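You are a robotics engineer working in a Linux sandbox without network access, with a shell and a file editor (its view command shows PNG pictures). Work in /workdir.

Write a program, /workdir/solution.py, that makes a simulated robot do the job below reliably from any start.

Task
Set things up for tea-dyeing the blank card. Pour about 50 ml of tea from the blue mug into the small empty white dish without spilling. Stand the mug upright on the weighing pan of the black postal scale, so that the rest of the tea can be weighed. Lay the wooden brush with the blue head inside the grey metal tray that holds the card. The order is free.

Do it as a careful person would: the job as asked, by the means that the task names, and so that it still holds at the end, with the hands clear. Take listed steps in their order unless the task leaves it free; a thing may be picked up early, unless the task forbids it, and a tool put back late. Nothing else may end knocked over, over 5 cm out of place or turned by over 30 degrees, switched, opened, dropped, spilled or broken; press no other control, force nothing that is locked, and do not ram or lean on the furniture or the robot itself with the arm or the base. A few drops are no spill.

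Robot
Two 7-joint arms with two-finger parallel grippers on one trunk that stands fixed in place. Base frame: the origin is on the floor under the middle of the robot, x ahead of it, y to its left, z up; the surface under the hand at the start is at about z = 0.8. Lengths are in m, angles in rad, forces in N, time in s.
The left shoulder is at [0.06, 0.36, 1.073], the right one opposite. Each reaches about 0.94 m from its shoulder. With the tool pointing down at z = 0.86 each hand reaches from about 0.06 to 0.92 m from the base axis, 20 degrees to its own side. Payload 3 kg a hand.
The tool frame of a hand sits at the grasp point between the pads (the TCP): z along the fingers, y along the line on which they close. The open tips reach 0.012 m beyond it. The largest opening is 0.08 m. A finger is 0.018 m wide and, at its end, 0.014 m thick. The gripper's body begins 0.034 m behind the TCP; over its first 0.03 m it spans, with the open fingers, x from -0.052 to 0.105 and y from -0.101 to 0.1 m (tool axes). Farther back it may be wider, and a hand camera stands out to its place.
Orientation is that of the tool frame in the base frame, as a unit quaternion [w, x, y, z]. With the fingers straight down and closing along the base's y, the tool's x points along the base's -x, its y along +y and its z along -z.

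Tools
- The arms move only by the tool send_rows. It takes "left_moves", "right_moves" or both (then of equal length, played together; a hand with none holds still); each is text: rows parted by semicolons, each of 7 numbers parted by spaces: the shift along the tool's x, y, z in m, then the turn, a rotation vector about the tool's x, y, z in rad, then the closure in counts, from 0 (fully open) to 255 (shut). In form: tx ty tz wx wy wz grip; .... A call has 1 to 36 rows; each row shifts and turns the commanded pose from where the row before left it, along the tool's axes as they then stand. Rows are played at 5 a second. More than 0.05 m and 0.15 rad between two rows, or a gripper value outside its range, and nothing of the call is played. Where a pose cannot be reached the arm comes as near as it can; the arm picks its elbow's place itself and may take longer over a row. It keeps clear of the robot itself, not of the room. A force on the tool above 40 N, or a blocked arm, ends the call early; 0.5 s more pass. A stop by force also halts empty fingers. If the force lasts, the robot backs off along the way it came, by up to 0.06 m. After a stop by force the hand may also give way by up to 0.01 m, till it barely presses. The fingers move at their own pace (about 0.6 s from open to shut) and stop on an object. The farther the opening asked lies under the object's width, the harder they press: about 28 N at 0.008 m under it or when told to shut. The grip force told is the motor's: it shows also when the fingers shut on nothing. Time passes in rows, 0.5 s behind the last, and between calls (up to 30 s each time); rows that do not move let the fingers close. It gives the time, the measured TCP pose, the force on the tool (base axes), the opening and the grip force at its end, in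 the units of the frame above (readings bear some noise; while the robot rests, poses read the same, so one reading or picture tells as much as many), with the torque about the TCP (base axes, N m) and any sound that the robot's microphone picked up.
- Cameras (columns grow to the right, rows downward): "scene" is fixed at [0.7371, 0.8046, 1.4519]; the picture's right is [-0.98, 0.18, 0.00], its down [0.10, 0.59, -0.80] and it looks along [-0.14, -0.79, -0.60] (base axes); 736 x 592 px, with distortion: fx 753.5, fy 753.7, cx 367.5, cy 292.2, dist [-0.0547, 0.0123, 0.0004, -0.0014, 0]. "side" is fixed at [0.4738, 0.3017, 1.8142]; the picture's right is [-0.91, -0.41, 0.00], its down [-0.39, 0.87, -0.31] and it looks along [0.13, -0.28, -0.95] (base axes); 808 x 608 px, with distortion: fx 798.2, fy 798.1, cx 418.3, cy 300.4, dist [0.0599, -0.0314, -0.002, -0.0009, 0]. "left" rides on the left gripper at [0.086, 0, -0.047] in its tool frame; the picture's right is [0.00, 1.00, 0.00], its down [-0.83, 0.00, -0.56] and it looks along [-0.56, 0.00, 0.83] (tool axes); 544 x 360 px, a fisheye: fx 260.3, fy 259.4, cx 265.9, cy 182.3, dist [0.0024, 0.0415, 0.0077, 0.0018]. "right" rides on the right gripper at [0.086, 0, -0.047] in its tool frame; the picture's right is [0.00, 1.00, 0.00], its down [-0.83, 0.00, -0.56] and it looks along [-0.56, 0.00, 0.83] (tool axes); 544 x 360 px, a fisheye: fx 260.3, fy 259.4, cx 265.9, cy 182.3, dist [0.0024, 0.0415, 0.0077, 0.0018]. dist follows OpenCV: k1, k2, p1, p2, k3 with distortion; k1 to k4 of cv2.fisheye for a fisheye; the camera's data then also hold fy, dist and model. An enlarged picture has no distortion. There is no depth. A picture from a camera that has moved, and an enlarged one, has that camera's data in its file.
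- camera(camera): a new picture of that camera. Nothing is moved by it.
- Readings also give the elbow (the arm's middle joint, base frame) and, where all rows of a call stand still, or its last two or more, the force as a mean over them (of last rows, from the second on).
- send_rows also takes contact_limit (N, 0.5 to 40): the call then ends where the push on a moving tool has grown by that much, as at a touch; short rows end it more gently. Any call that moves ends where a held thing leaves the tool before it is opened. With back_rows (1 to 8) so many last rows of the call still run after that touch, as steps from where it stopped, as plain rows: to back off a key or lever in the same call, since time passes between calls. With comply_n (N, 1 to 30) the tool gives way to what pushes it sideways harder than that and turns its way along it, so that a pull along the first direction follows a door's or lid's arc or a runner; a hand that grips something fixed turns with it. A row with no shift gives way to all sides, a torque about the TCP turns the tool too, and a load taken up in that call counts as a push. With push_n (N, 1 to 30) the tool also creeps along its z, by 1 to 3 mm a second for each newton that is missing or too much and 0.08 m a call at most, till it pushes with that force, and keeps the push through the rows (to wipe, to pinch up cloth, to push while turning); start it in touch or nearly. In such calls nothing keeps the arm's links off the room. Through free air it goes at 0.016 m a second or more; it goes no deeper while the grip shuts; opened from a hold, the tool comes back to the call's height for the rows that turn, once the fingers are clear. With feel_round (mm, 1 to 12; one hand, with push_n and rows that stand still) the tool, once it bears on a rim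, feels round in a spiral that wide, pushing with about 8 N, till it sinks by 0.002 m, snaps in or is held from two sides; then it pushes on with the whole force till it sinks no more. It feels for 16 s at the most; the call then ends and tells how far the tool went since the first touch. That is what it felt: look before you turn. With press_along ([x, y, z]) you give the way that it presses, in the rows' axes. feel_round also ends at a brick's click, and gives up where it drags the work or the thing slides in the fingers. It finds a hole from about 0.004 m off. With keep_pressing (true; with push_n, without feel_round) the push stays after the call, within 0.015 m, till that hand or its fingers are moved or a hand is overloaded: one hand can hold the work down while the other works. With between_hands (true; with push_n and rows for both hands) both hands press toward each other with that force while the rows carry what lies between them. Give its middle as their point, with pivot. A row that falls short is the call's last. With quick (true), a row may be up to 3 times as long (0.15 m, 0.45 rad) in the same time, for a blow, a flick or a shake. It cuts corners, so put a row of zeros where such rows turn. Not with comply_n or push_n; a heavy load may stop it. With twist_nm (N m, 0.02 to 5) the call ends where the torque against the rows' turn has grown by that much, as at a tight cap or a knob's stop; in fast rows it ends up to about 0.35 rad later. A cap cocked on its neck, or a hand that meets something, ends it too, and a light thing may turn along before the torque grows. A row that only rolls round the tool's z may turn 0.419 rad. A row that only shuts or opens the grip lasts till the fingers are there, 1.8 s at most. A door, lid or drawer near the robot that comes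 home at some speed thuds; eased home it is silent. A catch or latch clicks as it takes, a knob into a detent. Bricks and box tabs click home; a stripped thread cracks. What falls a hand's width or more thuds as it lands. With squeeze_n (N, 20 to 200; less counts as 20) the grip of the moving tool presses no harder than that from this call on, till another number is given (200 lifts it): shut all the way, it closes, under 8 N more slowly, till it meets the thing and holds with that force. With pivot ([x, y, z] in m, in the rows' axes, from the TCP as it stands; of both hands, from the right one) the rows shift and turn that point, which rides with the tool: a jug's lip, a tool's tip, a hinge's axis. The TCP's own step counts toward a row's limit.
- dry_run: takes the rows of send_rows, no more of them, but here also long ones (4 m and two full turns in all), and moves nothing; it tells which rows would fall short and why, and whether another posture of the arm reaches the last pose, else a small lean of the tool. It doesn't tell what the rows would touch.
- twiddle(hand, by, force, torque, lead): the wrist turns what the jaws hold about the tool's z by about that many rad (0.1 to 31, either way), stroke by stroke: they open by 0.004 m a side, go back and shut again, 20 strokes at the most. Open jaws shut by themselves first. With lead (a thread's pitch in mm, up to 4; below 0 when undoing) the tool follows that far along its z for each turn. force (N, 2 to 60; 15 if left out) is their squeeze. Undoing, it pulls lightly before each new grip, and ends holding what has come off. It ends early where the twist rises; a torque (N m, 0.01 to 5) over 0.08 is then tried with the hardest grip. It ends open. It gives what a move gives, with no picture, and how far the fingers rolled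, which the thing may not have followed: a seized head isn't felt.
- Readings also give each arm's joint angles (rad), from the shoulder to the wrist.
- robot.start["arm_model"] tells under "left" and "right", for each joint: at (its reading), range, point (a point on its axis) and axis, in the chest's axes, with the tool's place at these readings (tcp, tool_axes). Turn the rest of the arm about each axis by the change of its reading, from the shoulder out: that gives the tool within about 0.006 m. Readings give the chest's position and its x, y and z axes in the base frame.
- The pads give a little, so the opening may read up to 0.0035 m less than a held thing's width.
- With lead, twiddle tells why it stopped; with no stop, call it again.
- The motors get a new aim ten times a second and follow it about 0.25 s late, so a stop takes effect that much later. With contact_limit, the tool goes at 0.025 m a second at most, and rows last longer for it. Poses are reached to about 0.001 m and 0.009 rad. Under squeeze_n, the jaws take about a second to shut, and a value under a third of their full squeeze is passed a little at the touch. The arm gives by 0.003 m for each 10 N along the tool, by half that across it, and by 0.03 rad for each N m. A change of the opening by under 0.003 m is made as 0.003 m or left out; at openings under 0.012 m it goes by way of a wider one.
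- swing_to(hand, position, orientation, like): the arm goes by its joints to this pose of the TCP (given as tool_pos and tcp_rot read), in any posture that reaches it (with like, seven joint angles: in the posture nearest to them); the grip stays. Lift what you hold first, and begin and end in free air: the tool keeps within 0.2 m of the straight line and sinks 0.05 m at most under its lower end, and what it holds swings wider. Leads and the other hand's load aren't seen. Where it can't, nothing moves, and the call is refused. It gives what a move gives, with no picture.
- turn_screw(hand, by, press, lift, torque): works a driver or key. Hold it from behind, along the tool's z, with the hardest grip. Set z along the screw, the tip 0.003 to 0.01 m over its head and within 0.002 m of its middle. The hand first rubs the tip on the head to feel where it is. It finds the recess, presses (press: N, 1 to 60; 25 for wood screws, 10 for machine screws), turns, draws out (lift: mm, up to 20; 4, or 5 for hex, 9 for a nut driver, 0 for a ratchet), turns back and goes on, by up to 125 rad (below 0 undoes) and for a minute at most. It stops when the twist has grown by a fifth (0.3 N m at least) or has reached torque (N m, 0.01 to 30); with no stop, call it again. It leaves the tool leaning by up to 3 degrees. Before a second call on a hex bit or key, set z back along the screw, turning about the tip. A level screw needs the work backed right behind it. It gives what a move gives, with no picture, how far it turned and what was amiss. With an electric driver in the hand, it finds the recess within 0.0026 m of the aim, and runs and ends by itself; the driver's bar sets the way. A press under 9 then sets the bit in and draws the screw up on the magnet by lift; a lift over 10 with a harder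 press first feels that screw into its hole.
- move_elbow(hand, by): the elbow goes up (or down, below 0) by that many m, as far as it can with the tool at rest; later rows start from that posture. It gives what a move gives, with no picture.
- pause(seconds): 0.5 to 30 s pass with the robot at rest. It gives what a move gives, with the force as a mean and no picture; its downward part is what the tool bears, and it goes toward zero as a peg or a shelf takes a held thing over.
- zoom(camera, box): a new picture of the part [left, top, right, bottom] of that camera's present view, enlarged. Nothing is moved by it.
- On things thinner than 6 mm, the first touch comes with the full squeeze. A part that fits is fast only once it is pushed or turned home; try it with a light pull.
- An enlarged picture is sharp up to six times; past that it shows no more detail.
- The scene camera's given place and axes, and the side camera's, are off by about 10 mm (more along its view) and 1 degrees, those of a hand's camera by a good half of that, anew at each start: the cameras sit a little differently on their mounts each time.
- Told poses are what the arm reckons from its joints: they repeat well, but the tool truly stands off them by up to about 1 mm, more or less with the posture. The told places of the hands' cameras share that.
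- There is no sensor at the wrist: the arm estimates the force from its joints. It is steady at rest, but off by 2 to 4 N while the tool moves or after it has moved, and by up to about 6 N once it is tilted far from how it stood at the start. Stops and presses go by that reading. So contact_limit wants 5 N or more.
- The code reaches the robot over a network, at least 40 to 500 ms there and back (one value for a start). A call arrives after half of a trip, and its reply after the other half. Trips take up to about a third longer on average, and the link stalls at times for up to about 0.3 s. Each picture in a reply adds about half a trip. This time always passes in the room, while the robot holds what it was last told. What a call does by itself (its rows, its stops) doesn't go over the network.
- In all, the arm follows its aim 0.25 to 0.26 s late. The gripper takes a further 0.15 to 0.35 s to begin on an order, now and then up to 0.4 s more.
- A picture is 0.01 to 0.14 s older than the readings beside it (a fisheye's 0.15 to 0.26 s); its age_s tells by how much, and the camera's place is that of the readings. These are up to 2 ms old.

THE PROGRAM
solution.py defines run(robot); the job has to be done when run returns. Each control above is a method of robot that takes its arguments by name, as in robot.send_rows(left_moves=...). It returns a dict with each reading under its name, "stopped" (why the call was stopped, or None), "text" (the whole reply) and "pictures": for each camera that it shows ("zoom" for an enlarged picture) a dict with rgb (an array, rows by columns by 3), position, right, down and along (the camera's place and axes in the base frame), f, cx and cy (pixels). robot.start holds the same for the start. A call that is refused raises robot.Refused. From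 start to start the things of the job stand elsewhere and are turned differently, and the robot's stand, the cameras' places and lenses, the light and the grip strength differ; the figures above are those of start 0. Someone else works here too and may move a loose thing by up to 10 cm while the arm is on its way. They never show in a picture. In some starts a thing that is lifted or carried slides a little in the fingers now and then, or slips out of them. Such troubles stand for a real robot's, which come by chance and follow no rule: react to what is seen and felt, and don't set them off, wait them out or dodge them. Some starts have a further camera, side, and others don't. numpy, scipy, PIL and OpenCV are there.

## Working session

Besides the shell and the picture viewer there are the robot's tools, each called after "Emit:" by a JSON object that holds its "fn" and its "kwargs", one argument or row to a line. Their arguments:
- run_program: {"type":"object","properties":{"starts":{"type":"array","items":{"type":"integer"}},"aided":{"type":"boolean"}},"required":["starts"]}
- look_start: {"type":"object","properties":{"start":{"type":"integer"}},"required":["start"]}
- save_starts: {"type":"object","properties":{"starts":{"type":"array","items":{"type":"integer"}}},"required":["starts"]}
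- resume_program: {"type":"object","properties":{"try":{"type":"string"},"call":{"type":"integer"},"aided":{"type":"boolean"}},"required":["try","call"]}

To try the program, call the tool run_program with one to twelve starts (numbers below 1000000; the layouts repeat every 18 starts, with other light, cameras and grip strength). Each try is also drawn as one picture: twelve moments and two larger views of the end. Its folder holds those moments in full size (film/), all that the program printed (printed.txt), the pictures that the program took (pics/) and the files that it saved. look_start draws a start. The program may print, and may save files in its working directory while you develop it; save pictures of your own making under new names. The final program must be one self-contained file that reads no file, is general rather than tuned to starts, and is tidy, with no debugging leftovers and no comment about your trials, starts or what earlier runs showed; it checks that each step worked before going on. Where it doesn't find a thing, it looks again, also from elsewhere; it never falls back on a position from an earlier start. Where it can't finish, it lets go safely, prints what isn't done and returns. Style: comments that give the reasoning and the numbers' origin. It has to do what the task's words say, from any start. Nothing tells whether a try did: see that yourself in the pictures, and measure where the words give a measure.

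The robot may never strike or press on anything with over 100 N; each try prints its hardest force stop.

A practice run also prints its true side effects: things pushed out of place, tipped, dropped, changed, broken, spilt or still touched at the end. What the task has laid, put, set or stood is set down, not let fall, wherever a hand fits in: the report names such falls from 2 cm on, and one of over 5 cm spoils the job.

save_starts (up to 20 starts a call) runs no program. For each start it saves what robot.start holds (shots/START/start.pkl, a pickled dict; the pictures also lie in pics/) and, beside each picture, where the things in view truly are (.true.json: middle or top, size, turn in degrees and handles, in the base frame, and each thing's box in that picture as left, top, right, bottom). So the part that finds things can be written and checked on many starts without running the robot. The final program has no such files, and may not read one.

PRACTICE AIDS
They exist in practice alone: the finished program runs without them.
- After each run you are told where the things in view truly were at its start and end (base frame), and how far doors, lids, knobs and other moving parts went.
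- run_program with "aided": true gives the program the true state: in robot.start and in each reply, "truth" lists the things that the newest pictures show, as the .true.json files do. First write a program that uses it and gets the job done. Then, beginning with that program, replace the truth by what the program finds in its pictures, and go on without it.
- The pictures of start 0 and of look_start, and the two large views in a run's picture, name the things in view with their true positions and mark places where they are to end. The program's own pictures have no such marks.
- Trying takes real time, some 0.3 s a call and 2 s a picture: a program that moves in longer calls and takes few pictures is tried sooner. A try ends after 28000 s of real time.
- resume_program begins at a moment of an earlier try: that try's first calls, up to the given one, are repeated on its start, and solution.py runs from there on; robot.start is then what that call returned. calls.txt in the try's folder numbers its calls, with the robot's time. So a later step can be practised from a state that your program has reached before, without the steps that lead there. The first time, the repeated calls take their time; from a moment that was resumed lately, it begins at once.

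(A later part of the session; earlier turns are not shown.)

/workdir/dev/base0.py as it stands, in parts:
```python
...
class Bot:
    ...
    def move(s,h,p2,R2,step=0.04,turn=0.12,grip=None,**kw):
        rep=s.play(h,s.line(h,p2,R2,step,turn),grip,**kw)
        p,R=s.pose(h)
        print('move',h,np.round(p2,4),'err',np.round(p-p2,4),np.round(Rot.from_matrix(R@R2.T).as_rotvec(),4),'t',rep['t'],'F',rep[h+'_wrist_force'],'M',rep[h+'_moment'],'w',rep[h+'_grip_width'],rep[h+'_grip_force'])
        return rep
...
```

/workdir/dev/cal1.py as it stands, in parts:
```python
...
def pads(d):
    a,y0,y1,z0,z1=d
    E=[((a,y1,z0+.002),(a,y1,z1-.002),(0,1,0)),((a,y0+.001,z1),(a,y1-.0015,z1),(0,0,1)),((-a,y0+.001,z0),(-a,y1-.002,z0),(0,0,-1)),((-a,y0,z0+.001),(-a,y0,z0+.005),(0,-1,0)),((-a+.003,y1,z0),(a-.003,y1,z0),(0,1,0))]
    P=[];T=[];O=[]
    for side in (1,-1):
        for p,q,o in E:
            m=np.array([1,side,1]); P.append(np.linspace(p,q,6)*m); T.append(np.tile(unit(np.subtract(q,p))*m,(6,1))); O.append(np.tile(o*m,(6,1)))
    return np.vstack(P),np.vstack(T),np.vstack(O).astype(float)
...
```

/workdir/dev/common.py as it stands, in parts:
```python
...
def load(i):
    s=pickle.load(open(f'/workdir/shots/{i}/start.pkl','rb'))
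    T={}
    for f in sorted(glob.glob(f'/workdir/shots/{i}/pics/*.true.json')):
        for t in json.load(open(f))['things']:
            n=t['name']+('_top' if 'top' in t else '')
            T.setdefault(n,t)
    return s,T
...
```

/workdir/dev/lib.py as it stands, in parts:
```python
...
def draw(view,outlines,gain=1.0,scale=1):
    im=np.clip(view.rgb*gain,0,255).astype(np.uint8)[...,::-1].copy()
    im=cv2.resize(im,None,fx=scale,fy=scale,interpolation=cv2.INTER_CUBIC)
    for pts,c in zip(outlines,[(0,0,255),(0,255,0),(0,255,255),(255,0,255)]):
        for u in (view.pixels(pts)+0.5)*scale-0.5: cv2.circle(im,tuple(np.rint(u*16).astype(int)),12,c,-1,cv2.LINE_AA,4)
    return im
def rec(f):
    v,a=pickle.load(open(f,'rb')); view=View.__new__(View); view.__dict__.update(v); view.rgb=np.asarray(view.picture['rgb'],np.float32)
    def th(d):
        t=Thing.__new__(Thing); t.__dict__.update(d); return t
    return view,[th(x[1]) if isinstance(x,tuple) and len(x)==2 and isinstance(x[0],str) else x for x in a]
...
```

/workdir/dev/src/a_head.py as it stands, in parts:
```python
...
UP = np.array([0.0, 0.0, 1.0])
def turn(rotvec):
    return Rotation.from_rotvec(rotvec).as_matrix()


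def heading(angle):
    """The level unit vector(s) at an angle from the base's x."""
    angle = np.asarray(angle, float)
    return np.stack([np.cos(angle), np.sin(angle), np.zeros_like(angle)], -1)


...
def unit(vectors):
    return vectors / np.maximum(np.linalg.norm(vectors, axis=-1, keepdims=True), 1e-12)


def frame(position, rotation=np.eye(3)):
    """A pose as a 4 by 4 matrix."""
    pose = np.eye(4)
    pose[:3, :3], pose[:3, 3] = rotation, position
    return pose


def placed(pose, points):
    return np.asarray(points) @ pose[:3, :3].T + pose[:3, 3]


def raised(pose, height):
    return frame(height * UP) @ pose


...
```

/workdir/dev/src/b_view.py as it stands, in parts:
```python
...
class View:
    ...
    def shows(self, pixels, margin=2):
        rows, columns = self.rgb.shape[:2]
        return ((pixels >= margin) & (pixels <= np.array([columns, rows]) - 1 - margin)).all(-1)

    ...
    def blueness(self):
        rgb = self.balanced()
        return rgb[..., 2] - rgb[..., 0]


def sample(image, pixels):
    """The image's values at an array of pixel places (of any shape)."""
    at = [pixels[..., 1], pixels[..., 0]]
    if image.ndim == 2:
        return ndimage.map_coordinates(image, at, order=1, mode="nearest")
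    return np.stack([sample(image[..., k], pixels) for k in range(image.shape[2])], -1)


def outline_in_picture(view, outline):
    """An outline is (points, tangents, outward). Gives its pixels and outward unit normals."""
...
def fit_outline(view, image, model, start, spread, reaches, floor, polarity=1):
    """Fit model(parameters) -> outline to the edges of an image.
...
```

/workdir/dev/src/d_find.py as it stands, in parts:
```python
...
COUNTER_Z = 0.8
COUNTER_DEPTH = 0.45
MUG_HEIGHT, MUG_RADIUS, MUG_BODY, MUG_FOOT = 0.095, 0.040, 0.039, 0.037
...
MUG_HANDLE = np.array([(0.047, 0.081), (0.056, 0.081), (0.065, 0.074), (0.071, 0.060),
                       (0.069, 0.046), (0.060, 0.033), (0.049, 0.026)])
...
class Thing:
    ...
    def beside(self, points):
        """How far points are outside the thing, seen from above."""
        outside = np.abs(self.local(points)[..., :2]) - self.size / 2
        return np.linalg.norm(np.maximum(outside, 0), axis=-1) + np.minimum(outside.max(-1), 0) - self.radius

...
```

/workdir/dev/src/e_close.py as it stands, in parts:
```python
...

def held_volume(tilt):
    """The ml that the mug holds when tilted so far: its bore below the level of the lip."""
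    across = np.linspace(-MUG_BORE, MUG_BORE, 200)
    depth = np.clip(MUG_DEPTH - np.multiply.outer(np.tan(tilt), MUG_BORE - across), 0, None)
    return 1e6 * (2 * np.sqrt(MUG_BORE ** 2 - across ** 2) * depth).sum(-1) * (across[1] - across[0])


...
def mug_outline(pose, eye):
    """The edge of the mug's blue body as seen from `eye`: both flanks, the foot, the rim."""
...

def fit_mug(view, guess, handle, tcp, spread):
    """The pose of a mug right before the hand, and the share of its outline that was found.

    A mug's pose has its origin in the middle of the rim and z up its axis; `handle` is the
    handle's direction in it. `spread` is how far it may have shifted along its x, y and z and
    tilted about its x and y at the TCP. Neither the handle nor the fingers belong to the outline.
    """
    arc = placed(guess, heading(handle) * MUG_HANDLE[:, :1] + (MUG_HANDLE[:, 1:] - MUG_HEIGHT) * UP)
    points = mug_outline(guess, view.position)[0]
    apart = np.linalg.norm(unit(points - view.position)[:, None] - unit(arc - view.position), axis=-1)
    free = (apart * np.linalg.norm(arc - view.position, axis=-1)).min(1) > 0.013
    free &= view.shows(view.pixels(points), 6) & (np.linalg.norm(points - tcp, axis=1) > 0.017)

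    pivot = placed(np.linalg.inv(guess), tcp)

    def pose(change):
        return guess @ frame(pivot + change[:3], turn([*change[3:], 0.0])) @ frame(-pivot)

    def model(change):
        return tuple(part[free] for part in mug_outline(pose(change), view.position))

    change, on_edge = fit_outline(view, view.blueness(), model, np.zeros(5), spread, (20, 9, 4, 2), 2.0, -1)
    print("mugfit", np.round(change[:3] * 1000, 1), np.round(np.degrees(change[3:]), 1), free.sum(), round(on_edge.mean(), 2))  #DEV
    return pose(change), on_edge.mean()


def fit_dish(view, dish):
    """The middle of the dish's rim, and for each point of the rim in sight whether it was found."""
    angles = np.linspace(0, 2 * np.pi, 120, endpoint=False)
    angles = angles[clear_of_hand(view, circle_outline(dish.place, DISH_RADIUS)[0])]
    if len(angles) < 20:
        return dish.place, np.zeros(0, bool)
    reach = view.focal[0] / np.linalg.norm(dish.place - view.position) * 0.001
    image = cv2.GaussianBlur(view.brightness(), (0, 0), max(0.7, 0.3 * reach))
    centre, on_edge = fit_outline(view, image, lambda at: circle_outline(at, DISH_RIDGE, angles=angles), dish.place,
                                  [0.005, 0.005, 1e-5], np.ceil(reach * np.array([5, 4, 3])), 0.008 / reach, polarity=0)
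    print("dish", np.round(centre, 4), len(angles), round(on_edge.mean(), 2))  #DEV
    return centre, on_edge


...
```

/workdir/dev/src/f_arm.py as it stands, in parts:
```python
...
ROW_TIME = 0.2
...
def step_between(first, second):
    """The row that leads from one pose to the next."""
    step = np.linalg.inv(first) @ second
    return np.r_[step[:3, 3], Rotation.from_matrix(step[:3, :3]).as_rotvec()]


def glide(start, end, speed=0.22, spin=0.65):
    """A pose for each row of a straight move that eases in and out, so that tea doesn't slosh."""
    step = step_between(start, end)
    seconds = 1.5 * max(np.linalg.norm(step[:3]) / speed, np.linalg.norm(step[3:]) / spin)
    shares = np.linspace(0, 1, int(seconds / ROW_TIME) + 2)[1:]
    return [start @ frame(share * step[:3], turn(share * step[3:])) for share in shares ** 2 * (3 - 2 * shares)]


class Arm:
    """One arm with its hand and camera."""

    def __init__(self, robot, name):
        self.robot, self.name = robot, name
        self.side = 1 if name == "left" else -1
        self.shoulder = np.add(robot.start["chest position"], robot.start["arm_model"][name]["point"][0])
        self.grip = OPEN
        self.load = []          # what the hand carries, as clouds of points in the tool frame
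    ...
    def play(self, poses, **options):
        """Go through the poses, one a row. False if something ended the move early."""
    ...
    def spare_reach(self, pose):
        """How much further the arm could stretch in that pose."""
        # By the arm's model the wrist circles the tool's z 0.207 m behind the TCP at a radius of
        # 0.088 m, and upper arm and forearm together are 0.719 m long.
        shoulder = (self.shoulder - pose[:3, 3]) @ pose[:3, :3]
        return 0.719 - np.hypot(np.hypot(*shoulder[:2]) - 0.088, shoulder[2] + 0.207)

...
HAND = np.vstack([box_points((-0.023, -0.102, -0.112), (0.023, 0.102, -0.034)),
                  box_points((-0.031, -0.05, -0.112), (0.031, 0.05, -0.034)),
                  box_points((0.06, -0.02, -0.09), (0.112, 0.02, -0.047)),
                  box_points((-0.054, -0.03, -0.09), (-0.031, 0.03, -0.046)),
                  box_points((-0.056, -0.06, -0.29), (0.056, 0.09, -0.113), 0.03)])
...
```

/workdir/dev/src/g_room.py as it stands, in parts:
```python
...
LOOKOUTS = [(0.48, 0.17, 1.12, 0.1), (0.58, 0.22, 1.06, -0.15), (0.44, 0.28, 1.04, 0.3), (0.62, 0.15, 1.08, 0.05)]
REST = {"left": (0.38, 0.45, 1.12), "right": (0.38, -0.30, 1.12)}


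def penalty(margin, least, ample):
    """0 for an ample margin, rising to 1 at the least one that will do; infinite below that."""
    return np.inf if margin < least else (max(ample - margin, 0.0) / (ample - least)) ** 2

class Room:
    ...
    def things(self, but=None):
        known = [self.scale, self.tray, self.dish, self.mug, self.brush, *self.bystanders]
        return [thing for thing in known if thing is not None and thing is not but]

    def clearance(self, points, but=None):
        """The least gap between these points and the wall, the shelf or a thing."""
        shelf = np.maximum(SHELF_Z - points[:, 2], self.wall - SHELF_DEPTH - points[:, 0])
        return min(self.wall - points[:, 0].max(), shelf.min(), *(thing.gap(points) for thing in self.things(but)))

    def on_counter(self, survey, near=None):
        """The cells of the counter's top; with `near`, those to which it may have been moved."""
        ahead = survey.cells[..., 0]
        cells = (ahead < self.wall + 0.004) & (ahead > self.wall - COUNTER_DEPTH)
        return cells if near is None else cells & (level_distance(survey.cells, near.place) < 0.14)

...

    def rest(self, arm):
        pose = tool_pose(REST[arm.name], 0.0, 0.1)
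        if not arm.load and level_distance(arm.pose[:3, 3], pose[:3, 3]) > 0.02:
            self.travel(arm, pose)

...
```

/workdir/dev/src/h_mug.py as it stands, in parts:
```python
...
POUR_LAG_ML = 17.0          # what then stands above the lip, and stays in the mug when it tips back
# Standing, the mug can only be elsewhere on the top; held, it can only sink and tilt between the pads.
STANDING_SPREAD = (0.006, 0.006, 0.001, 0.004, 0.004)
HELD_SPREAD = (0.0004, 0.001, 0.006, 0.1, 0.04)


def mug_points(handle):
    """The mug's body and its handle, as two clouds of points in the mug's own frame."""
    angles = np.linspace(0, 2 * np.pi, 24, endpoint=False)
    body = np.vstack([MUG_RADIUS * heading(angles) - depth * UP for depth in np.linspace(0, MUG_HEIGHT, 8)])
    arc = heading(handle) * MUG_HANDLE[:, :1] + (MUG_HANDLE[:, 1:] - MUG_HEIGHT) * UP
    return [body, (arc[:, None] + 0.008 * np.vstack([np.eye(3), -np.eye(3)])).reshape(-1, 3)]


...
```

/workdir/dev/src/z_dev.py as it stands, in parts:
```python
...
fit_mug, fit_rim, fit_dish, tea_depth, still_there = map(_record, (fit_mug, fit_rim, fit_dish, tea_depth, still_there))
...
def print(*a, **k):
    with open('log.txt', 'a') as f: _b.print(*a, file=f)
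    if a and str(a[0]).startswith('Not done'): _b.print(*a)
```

View /workdir/dev/m.png

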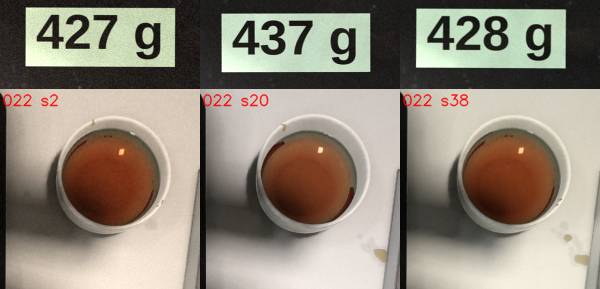

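```bash
cd /workdir/runs; for d in 022_start2 022_start20 022_start38 015_start1805 015_start1807 015_start1808 015_start1810; do echo $d; grep -E "volume|mugfit|held|poured|pinched" $d/log.txt | head -13 | cut -c1-90 | tr '\n' '|' | sed 's/mugfit//g; s/  */ /g'; echo; done; cat 015_start1811/log.txt | sed -n '/^grasp/,$p' | cut -c1-200
```

```text
022_start2
volume 181.0| [-0.5 0.3 0.8] [ 0.1 -0.1] 51 0.86| [-0.5 0.5 0.8] [ 0.1 -0.1] 49 0.76|pinched 0.0062| [-0.9 -2.1 0.2] [1.3 1.4] 49 0.8| held [-37.2 2.8 -15.2] [-2.7 1.3] 0.006| [ 0.2 -0.1 -0.2] [ 0.3 -0.1] 49 0.71| held [-37.4 2.9 -15. ] [-1.9 1.5] 0.006| [-0. 0.6 0.2] [-0.6 -0.2] 49 0.78| held [-37.3 2.3 -15.2] [-38.5 -0.4] 0.006| [-0.1 -0.7 -0.5] [0.8 0.4] 49 0.82| held [-37.2 3. -14.7] [-0.7 0.7] 0.006|volume 128.4|
022_start20
volume 181.0| [-1. 0.6 -0.2] [0. 0.1] 53 0.85| [-0.9 0.9 -0.5] [-0. 0.3] 39 0.74|pinched 0.0061| [-0.5 -2.6 0.5] [0.9 2.7] 38 0.82| held [-37.9 2.3 -17. ] [-3.5 1. ] 0.006| [-0.3 0.1 0.2] [0.1 0. ] 39 0.77| held [-37.6 2.2 -17.2] [-3.1 0.7] 0.006| [ 0.1 0.3 -0.4] [-0.1 -0.1] 39 0.79| held [-37.7 1.9 -16.8] [-38.4 -0.3] 0.006| [-0.2 -0.1 0.1] [0.2 0.1] 39 0.74| held [-37.5 2. -16.9] [-0.2 0.1] 0.006|volume 139.5|
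022_start38
volume 179.2| [-0.4 0.2 1.1] [ 0.2 -0. ] 54 0.81| [-0.1 0.6 0.9] [0.1 0. ] 49 0.84|pinched 0.0062| [-1.6 -2.7 0.7] [0.7 1.3] 49 0.82| held [-36.8 2.5 -16.5] [-2.3 0.9] 0.0061| [-0.4 -0.3 -0.4] [ 0.4 -0. ] 49 0.73| held [-36.4 2.8 -16.1] [-2. 1.5] 0.0061| [ 0. 0.3 -4.2] [-4.2 -0.2] 49 0.82| held [-36.5 2.2 -12. ] [-38.7 -3. ] 0.006| [ 0.3 0.3 -0.4] [-1.8 0.4] 49 0.8| held [-36.8 1.9 -11.6] [-0.5 -2.1] 0.006|volume 128.4|
015_start1805
volume 180.1| [-0.2 0.5 1.8] [0.3 0.1] 52 0.9| [-0.2 0.8 1.1] [0.2 0.1] 49 0.88|pinched 0.0053| [-0.5 -2.9 0.6] [1.4 2.3] 49 0.84| held [-37.7 2.8 -15. ] [-3.2 1.6] 0.0053| [ 0. -0.9 -0.7] [0.6 0.3] 48 0.92| held [-37.7 3.7 -14.4] [-2.6 2.2] 0.0053| [-0.2 -0.1 0.6] [-0.4 0. ] 47 0.94| held [-37.5 3.8 -15. ] [-38.5 -0.4] 0.0053| [ 0.1 -0.3 -0.9] [0.5 0.2] 48 0.88| held [-37.7 4.1 -14.1] [-0.3 0.5] 0.0053|volume 135.8|
015_start1807
volume 180.1| [-1.1 0.3 1.2] [0.3 0.2] 52 0.9| [-1.2 0.7 1.2] [0.3 0.2] 50 0.88|pinched 0.0058| [-1. -2.5 0.3] [1.7 2. ] 50 0.88| held [-37.1 2.5 -15.5] [-3.2 1.4] 0.0056| [-0.1 -0.2 -0.2] [0.2 0.4] 50 0.92| held [-37.1 2.8 -15.3] [-3. 1.9] 0.0056| [-0.3 0.3 0.6] [-0.5 -0.5] 50 0.94| held [-36.7 2.5 -15.9] [-38.1 -0.3] 0.0056| [ 0.6 0.3 -0. ] [-0.2 0.2] 49 0.86| held [-37.3 2.2 -15.9] [-0.3 -0. ] 0.0056|volume 135.8|
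015_start1808
volume 180.1| [0.7 0.8 1.2] [0.2 0.2] 51 0.82| [0.2 1.2 1.2] [0. 0.1] 50 0.72|pinched 0.0047| [-1.2 -2.4 -0.3] [1.2 1.4] 50 0.8| held [-37.2 2.5 -15.1] [-1.9 1.3] 0.0047| [ 0.1 -0. -0.6] [0.5 0.2] 49 0.84| held [-37.3 2.6 -14.5] [-1.7 1.9] 0.0047| [-0.5 0.4 0.5] [-0.6 -0.1] 49 0.82| held [-36.8 2.2 -15. ] [-38.4 -0.6] 0.0047| [0. 0.1 0. ] [0.3 0. ] 49 0.76| held [-36.9 2. -15. ] [0. 0.4] 0.0047|volume 133.9|
015_start1810
volume 180.1| [-0.8 -0.8 1. ] [0.5 0.3] 52 0.9| [-1.1 0.4 0.6] [0.3 0.3] 49 0.88|pinched 0.005| [ 0.2 -2.4 -1. ] [1.8 2.1] 49 0.86| held [-37.8 2.4 -15.5] [-2.4 2.3] 0.005| [-0.1 -1.1 -0.5] [0.6 0.4] 48 0.94| held [-37.7 3.5 -15. ] [-2.5 2.8] 0.005| [-0.5 0.4 0.2] [-0.6 -0.3] 47 0.89| held [-37.2 3.1 -15.2] [-38.5 -0.4] 0.005| [ 0.2 0.5 -0.8] [-2.4 -0. ] 48 0.9| held [-37.4 2.6 -14.4] [-0.4 -2.2] 0.0047|volume 134.9|
grasp right 3.22 [ 0.882 -0.197  0.815] yaw -3 pitch 0.3 0.08
again brush (array([ 0.8659, -0.1563,  0.808 ]), 117, 1.86)
grasp right 3.0 [ 0.884 -0.192  0.815] yaw -3 pitch 0.3 0.08
stopped right 93.7 stopped in row 4 (right hand): the force on the tool changed by as much as was asked; the commanded pose now lies on the row's line, as far along as t [ 0.8842 -0.1918  0.8225] [-2.
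grasp right 3.0 [ 0.884 -0.192  0.815] yaw -3 pitch 0.3 0.08
detour [0.013 0.012 0.013 0.017]
again brush (array([ 0.8483, -0.0647,  0.808 ]), 117, 1.85)
grasp right 2.38 [ 0.855 -0.078  0.815] yaw -3 pitch 0.3 0.08
stopped right 111.1 stopped in row 8 (right hand): the force on the tool changed by as much as was asked; the commanded pose now lies on the row's line, as far along as t [ 0.8551 -0.0777  0.8144] [-3
touch [-0.0001  0.0003 -0.0002] [-3.0, 0.0, 0.5]
up [-0.     -0.0002  0.001 ] [-1.0, 0.5, 0.5]
shut 0.022
missed right 115.7 [ 0.854 -0.08   0.851] [-0.0014 -0.0015 -0.0028  0.0024 -0.0062  0.0179] t: 115.7
left_tool_pos: [0.3806, 0.4504, 1.1194]
left_tcp_rot: [0.048, 0.003, 0.999, -0.002]
left_wrist_force: [0.5, -1.2, -0.2]
left_moment: [0.13, 0.05, 0.09]
left_grip_width: 0.08
left_grip_force: 
stopped right 122.8 stopped in row 5 (right hand): the force on the tool changed by as much as was asked; the commanded pose now lies on the row's line, as far along as t [ 0.6581 -0.1374  0.8196] [-0
lay [-0.0005 -0.      0.003 ] 0.0159 [-0.1, -1.0, -0.1]
again tray (array([ 0.624, -0.144,  0.814]), 16, 0.83)
laid (array([ 0.6488, -0.1369,  0.808 ]), 165, 0.001)
grasp right 0.36 [ 0.663 -0.141  0.812] yaw -15 pitch 0.0 0.042
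again brush (array([ 0.649 , -0.1355,  0.808 ]), 165, 1.88)
grasp right 0.3 [ 0.663 -0.139  0.812] yaw -15 pitch 0.0 0.042
stopped right 143.4 stopped in row 7 (right hand): the force on the tool changed by as much as was asked; the commanded pose now lies on the row's line, as far along as t [ 0.6639 -0.1396  0.8146] [-2
touch [ 0.0004 -0.0002  0.0021] [-2.2, 0.0, 0.3]
up [0.0002 0.     0.0034] [-2.1, -0.9, -1.5]
shut 0.0157
stopped right 153.3 stopped in row 6 (right hand): the force on the tool changed by as much as was asked; the commanded pose now lies on the row's line, as far along as t [ 0.6391 -0.146   0.8167] [-2
lay [0.0003 0.0003 0.0022] 0.0157 [-2.9, 0.0, 0.6]
again tray (array([ 0.624, -0.144,  0.814]), 16, 0.84)
laid (array([ 0.6224, -0.1448,  0.808 ]), 171, 0.0173)
```

```bash
cd /workdir/dev; cat > t2.py <<'E'
from lib import *
import builtins
def quiet(*a,**k): pass
for R,ml in [('014_start2',50),('014_start3',51),('014_start4',46),('014_start23',43),('015_start1805',44),('015_start1807',45),('015_start1808',47),('015_start1809',46),('015_start1810',45),('015_start1811',45)]:
    fs=sorted(glob.glob('/workdir/runs/'+R+'/**/rec*fit_mug.pkl',recursive=True))
    out=[]
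    for f in fs[1:5]:
        v,a=rec(f)
        guess,handle,tcp,spread=a
        if not out: base=None
        p,s=fit_mug(v,guess,handle,tcp,(0.004,0.004,0.006,0.1,0.1))
        cam=frame(v.position,v.axes)
        rel=np.linalg.inv(cam)@p
        if base is None: base=np.linalg.inv(cam)@guess
        d=np.linalg.inv(base)@rel
        out.append(np.r_[d[:3,3]*1000,np.degrees(Rotation.from_matrix(d[:3,:3]).as_rotvec()[:2])])
    builtins.print(R,ml,*[np.round(o,1) for o in out], 'diff',np.round(out[-1][4]-out[0][4],1))
E
python3 t2.py; rm -f log.txt; python3 - <<'E'
from common import *
for i in range(18):
    s,T=load(i); t=T.get('paste tin'); m=T['mug']; print(i,t and (t['centre'],t['size']),m['centre'],m['yaw'],'dish',T['dye dish']['centre'][:2],'scale',T['postal scale']['centre'][:2],T['postal scale']['yaw'])
E
```

```text
014_start2 50 [-0.7  0.8  0.7  0.  -0. ] [-0.2 -2.8 -1.3  1.   1.5] [ 0.1 -3.9 -2.2  1.8  1.8] [-0.3 -2.4 -1.   0.8  1.4] diff 1.4
014_start3 51 [ 0.6 -1.5 -1.4  1.9  0.5] [-1.4 -0.9 -1.   1.7  1.4] [-0.9 -2.  -1.8  2.4  1.7] [-0.8 -1.6 -1.5  2.1  1.5] diff 1.0
014_start4 46 [-0.5  1.7 -0.9 -2.6 -1.1] [-2.8  1.1 -1.4 -0.6  1.4] [-2.6  0.4  0.1 -1.8  1.7] [-2.8  1.5 -2.3 -1.   1.5] diff 2.6
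014_start23 43 [-0.7 -1.2 -2.   0.6  0.7] [-0.3 -2.6 -3.   0.3  2.2] [-0.3 -2.9 -3.5  0.6  2.5] [-0.6 -1.8 -2.5 -0.2  2.2] diff 1.5
015_start1805 44 [ 0.7 -1.2 -0.4  1.2  0.6] [ 0.1 -4.1 -2.7  1.8  2.9] [ 0.3 -4.9 -3.5  2.5  3.1] [-0.  -3.9 -2.4  1.6  2.9] diff 2.3
015_start1807 45 [-0.3 -1.3 -0.4  1.3  0.7] [-1.2 -2.3 -1.3  1.   2.3] [-0.4 -4.1 -3.   2.1  2.9] [-0.9 -2.8 -1.6  1.2  2.3] diff 1.6
015_start1808 47 [ 1.  -0.2  0.   0.8  0.4] [-1.2 -1.5 -0.5  0.7  1.4] [-0.5 -3.3 -2.2  1.9  1.9] [-1.3 -0.9 -0.1  0.3  1.3] diff 0.8
015_start1809 46 [-0.8 -1.6 -0.2  1.1  0.7] [ 0.6 -3.4 -2.6  1.5  3.2] [ 0.  -1.2 -2.4 -1.   2.9] [-0.  -1.2 -1.9 -1.5  2.6] diff 1.9
015_start1810 45 [-0.1 -1.9 -1.2  1.4  0.8] [ 1.3 -4.7 -4.1  2.9  2.5] [ 1.2 -4.8 -4.2  3.1  2.5] [ 0.1 -2.4 -2.   1.3  1.9] diff 1.1
015_start1811 45 [ 0.2 -0.5 -1.5  1.   0.6] [ 0.4 -3.2 -2.9  1.   2.1] [ 0.5 -3.4 -3.3  1.2  2.2] [ 0.5 -3.7 -3.7  0.   2.2] diff 1.6
0 None [0.818, 0.122, 0.847] 172.0 dish [0.579, 0.077] scale [0.658, 0.27] -90.0
1 None [0.811, 0.073, 0.847] 141.0 dish [0.547, 0.121] scale [0.56, 0.276] -90.0
2 None [0.824, 0.06, 0.847] -66.0 dish [0.629, 0.007] scale [0.597, 0.17] -90.0
3 None [0.801, 0.057, 0.847] -19.0 dish [0.58, 0.134] scale [0.61, 0.274] -90.0
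4 ([0.79, 0.265, 0.811], [0.07, 0.07, 0.022]) [0.81, -0.167, 0.847] 153.0 dish [0.53, 0.045] scale [0.56, 0.185] -90.0
5 None [0.732, 0.075, 0.847] 96.0 dish [0.48, 0.136] scale [0.51, 0.276] -90.0
6 None [0.813, -0.008, 0.847] -162.0 dish [0.53, 0.018] scale [0.56, 0.158] -90.0
7 None [0.782, 0.076, 0.847] 79.0 dish [0.554, 0.13] scale [0.584, 0.27] -90.0
8 None [0.756, 0.221, 0.847] -22.0 dish [0.53, 0.129] scale [0.56, 0.269] -90.0
9 None [0.799, 0.152, 0.847] 73.0 dish [0.58, 0.144] scale [0.61, 0.284] -90.0
10 None [0.707, 0.192, 0.847] 79.0 dish [0.48, 0.121] scale [0.51, 0.261] -90.0
11 None [0.805, 0.082, 0.847] 136.0 dish [0.58, 0.046] scale [0.61, 0.186] -90.0
12 None [0.725, 0.124, 0.847] -92.0 dish [0.53, 0.116] scale [0.56, 0.256] -90.0
13 None [0.788, 0.239, 0.847] 73.0 dish [0.53, 0.197] scale [0.56, 0.337] -90.0
14 ([0.79, 0.251, 0.811], [0.07, 0.07, 0.022]) [0.803, 0.103, 0.847] 110.0 dish [0.53, 0.031] scale [0.56, 0.171] -90.0
15 None [0.763, 0.085, 0.847] 168.0 dish [0.526, 0.08] scale [0.556, 0.22] -90.0
16 None [0.86, 0.109, 0.847] -168.0 dish [0.58, 0.124] scale [0.61, 0.264] -90.0
17 None [0.805, -0.059, 0.847] 88.0 dish [0.53, 0.03] scale [0.56, 0.17] -90.0
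```

```bash
cd /workdir/dev; cp -r src src_v1
python3 - <<'E'
import re
p='src/g_room.py'; s=open(p).read()
s=s.replace('''REST = {"left": (0.38, 0.45, 1.12), "right": (0.38, -0.30, 1.12)}
''','''REST = {"left": (0.38, 0.45, 1.12), "right": (0.38, -0.30, 1.12)}
# Loads are carried just clear of what lies below, so that one that slips doesn't fall far,
# and in short legs, so that the hold can be checked on the way.
CARRY_GAP, CARRY_LEG, CARRY_SPEED = 0.013, 0.11, 0.12
LOW = 0.05                  # a load goes over things up to this height, and round taller ones
''')
s=s.replace('''    def on_counter(self, survey, near=None):''','''    def ground(self, points, margin=0.012, but=None):
        """For each point, the z of the counter or of the highest low thing within `margin` of it."""
        tops = np.full(points.shape[:-1], COUNTER_Z)
        for thing in self.things(but):
            if thing.top < COUNTER_Z + LOW:
                tops = np.maximum(tops, thing.top * (thing.beside(points) < margin))
        return tops

    def on_counter(self, survey, near=None):''')
s=s.replace('''    def rest(self, arm):''','''    def low_way(self, arm, goal, bow, delay):
        """A way to over a goal, bowed to one side, that turns only after a share `delay` of it.

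        Gives its cost, its length, and a function from the distance gone to the tool's pose.
        """
        start, shares = arm.pose, np.linspace(0, 1, 25)
        shift = (goal - start)[:3, 3] * (1, 1, 0)
        spin = Rotation.from_matrix(goal[:3, :3] @ start[:3, :3].T).as_rotvec()

        def level(share):
            place = start[:3, 3] + share * shift + 4 * share * (1 - share) * bow * np.cross(UP, shift)
            return frame(place, turn(max(share - delay, 0) / (1 - delay) * spin) @ start[:3, :3])

        poses = [level(share) for share in shares]
        # A turn counts as the way of a point 0.2 m out.
        steps = [np.linalg.norm(step_between(*pair) * np.repeat([1.0, 0.2], 3)) for pair in zip(poses, poses[1:])]
        gone = np.cumsum(np.r_[0.0, steps] + 1e-6)
        loads = np.array([placed(pose, np.vstack(arm.load)) for pose in poses])
        lifts = CARRY_GAP + (self.ground(loads) - loads[..., 2]).max(1)
        lifts = (lifts - 0.7 * np.abs(gone - gone[:, None])).max(1)

        def pose_at(distance):
            return raised(level(np.interp(distance, gone, shares)), np.interp(distance, gone, lifts))

        cost = gone[-1] + 40 * np.diff(gone) @ (lifts + loads[..., 2].min(1) - COUNTER_Z - CARRY_GAP)[1:]
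        body = np.vstack([HAND, *arm.load])
        for pose in map(pose_at, gone[2::2]):
            inside_edge = placed(pose, arm.load[0])[:, 0].min() - (self.wall - COUNTER_DEPTH)
            margins = np.array([self.clearance(placed(pose, body)), arm.spare_reach(pose), inside_edge])
            cost += 30 * np.maximum(0.01 - margins, 0).sum()
        return cost, gone[-1], pose_at

    def carry(self, arm, goal):
        """Take the load one leg toward a pose, whatever its height. True once it is over it."""
        _, length, pose_at = min((self.low_way(arm, goal, bow, delay) for delay in (0.0, 0.4)
                                  for bow in (0.0, -0.2, 0.2, -0.4, 0.4)), key=lambda way: way[0])
        legs = int(length / CARRY_LEG) + 1
        poses = [pose_at(share * length / legs) for share in eased(length / legs / CARRY_SPEED)]
        done = arm.play(glide(arm.pose, pose_at(0.0), 0.06) + poses + poses[-1:])
        print("leg", arm.last["t"], round(length, 3), np.round(arm.pose[:3, 3], 3), arm.width)  #DEV
        return done and legs == 1

    def free_place(self, arm):
        """The nearest tool pose, at any height, under which the load has bare counter all round."""
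        steps = np.arange(-0.2, 0.201, 0.02)
        for shift in sorted(itertools.product(steps, steps, [0.0]), key=np.linalg.norm):
            pose = frame(shift) @ arm.pose
            load = placed(pose, np.vstack(arm.load))
            if (self.ground(load, 0.015).max() == COUNTER_Z and load[:, 0].min() > self.wall - COUNTER_DEPTH + 0.03
                    and arm.spare_reach(pose) > 0.02 and self.clearance(np.vstack([load, placed(pose, HAND)])) > 0.012):
                return pose
        return arm.pose

    def rest(self, arm):''')
open(p,'w').write(s)

p='src/f_arm.py'; s=open(p).read()
old=s[s.index('def glide('):s.index('class Arm:')]
new='''def eased(seconds):
    """How much of a move is done after each row, if it eases in and out so that tea doesn't slosh.

    `seconds` is how long it would last at its top speed throughout.
    """
    shares = np.linspace(0, 1, int(1.5 * seconds / ROW_TIME) + 2)[1:]
    return shares ** 2 * (3 - 2 * shares)


def glide(start, end, speed=0.22, spin=0.65):
    """A pose for each row of a straight move."""
    step = step_between(start, end)
    seconds = max(np.linalg.norm(step[:3]) / speed, np.linalg.norm(step[3:]) / spin)
    return [start @ frame(share * step[:3], turn(share * step[3:])) for share in eased(seconds)]


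'''
s=s.replace(old,new)
open(p,'w').write(s)
E
cat > t3.py <<'E'
from lib import *
import builtins
R='/workdir/runs/015_start1806'
fs=sorted(glob.glob(R+'/**/rec*fit_mug.pkl',recursive=True))
for f in fs[2:7]:
    v,a=rec(f); print(f)
    b=v.blueness(); builtins.print(np.percentile(b,[1,50,80,90,99]))
E
python3 t3.py; rm -f log.txt
```

```text
[-10.1454   1.3266  33.2022  55.5983  93.0889]
[-47.1339   2.842   18.7724  47.1681  84.9507]
[-51.918    1.9895  12.2279  33.32    61.1245]
[-50.704    1.4267   6.6303  25.8808  57.959 ]
[-50.3062   1.5065   6.9837  28.9963  63.4015]
```

```bash
cd /workdir/dev; python3 - <<'E'
p='src/e_close.py'; s=open(p).read()
old=s[s.index('def fit_mug('):s.index('def fit_dish(')]
new='''def shifted_mug(pose, tcp, change):
    """A mug's pose shifted along its x, y and z, and tilted about its x and y at the TCP."""
    pivot = placed(np.linalg.inv(pose), tcp)
    return pose @ frame(pivot, turn([*change[3:], 0.0])) @ frame(change[:3] - pivot)


def clear_outline(view, pose, handle, tcp):
    """Which points of the mug's outline are in the picture, and off the handle and the fingers."""
    arc = placed(pose, heading(handle) * MUG_HANDLE[:, :1] + (MUG_HANDLE[:, 1:] - MUG_HEIGHT) * UP)
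    points = mug_outline(pose, view.position)[0]
    apart = np.linalg.norm(unit(points - view.position)[:, None] - unit(arc - view.position), axis=-1)
    free = (apart * np.linalg.norm(arc - view.position, axis=-1)).min(1) > 0.010
    return free & view.shows(view.pixels(points), 6) & (np.linalg.norm(points - tcp, axis=1) > 0.017)


def slid_mug(view, last, handle, tcp):
    """Roughly how a held mug hangs now: since its last pose it may have sunk, drooped and swung."""
    free = clear_outline(view, last, handle, tcp)
    outline = tuple(part[free] for part in mug_outline(last, view.position))
    body, normals = placed(np.linalg.inv(last), outline[0]), outline_in_picture(view, outline)[1]
    changes = np.array(list(itertools.product([0.0], [0.0], np.arange(0.002, -0.025, -0.002),
                                              np.radians(np.arange(-16, 17, 2)), np.radians(np.arange(-4, 21, 2)))))
    poses = [shifted_mug(last, tcp, change) for change in changes]
    pixels = view.pixels([placed(pose, body) for pose in poses])
    image = view.blueness()
    steps = np.clip(sample(image, pixels - 4 * normals) - sample(image, pixels + 4 * normals), -15, 15) / 15
    return poses[(steps.mean(1) - 0.01 * np.linalg.norm(changes / HELD_SPREAD, axis=1)).argmax()]


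def fit_mug(view, guess, handle, tcp, spread):
    """The pose of a mug right before the hand, and the share of its outline that was found.

    A mug's pose has its origin in the middle of the rim and z up its axis; `handle` is the
    handle's direction in it. `spread` is how far it may be off the guess, as for shifted_mug.
    """
    free = clear_outline(view, guess, handle, tcp)

    def model(change):
        return tuple(part[free] for part in mug_outline(shifted_mug(guess, tcp, change), view.position))

    reaches = (20, 9, 4, 2) if spread is STANDING_SPREAD else (7, 4, 2)
    change, on_edge = fit_outline(view, view.blueness(), model, np.zeros(5), spread, reaches, 2.0, -1)
    print("mugfit", np.round(change[:3] * 1000, 1), np.round(np.degrees(change[3:]), 1), free.sum(), round(on_edge.mean(), 2))  #DEV
    return shifted_mug(guess, tcp, change), on_edge.mean()


'''
s=s.replace(old,new)
s=s.replace('''def held_volume(tilt):''','''# Standing, the mug can only be elsewhere on the top; held, it can only sink and tilt between the pads.
STANDING_SPREAD = (0.006, 0.006, 0.001, 0.004, 0.004)
HELD_SPREAD = (0.0006, 0.0015, 0.006, 0.1, 0.04)


def held_volume(tilt):''',1)
open(p,'w').write(s)
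p='src/h_mug.py'; s=open(p).read()
s=s[:s.index('# Standing, the mug can')]+s[s.index('\n\ndef mug_points'):]
open(p,'w').write(s)
E
cat > t1.py <<'E'
from lib import *
import time,builtins
R='/workdir/runs/015_start1806'
fs=sorted(glob.glob(R+'/**/rec*fit_mug.pkl',recursive=True))
ims=[]
for f in fs[1:7]:
    v,a=rec(f)
    t=time.time(); g=slid_mug(v,*a[:3]); t1=time.time()
    p,s=fit_mug(v,g,a[1],a[2],HELD_SPREAD)
    builtins.print(round(t1-t,2),round(time.time()-t1,2),np.round(placed(np.linalg.inv(p),a[2])*1000,1),np.round(np.degrees(p[2,:2]),1),round(s,2))
    im=draw(v,[mug_outline(g,v.position)[0],mug_outline(p,v.position)[0]])
    ims.append(im[::-1,::-1][:,160:])
cv2.imwrite('m.png',np.vstack([np.hstack(ims[:3]),np.hstack(ims[3:])]))
E
python3 t1.py; cat log.txt; rm -f log.txt
```

```text
0.21 0.39 [-38.6   0.  -16.8] [-0.7 -1.5] 0.82
0.21 0.42 [-36.6  -1.8 -16.7] [-2.3 -1. ] 0.88
0.2 0.33 [-36.5  -1.  -10.9] [-2.1  6.6] 0.92
0.2 0.31 [-36.3  -1.   -9.1] [-0.  11.1] 0.98
0.2 0.56 [-37.   -1.7  -1.8] [ 0.5 15.4] 0.9
0.22 0.39 [-38.3  -2.3   9.6] [-7.6  5.2] 0.83
mugfit [0.7 0.7 0.8] [0.5 0.7] 40 0.82
mugfit [-1.4  2.7  1. ] [-0.7  1.7] 40 0.88
mugfit [-0.5 -0.2  0.2] [1.4 0.4] 40 0.92
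mugfit [-0.6 -0.2  0.4] [1.1 0.2] 40 0.98
mugfit [ 0.3 -0.4 -0.1] [-0.3  1.3] 41 0.9
mugfit [ 1.6  0.2 -5.4] [-10.6  -0.3] 42 0.83
```

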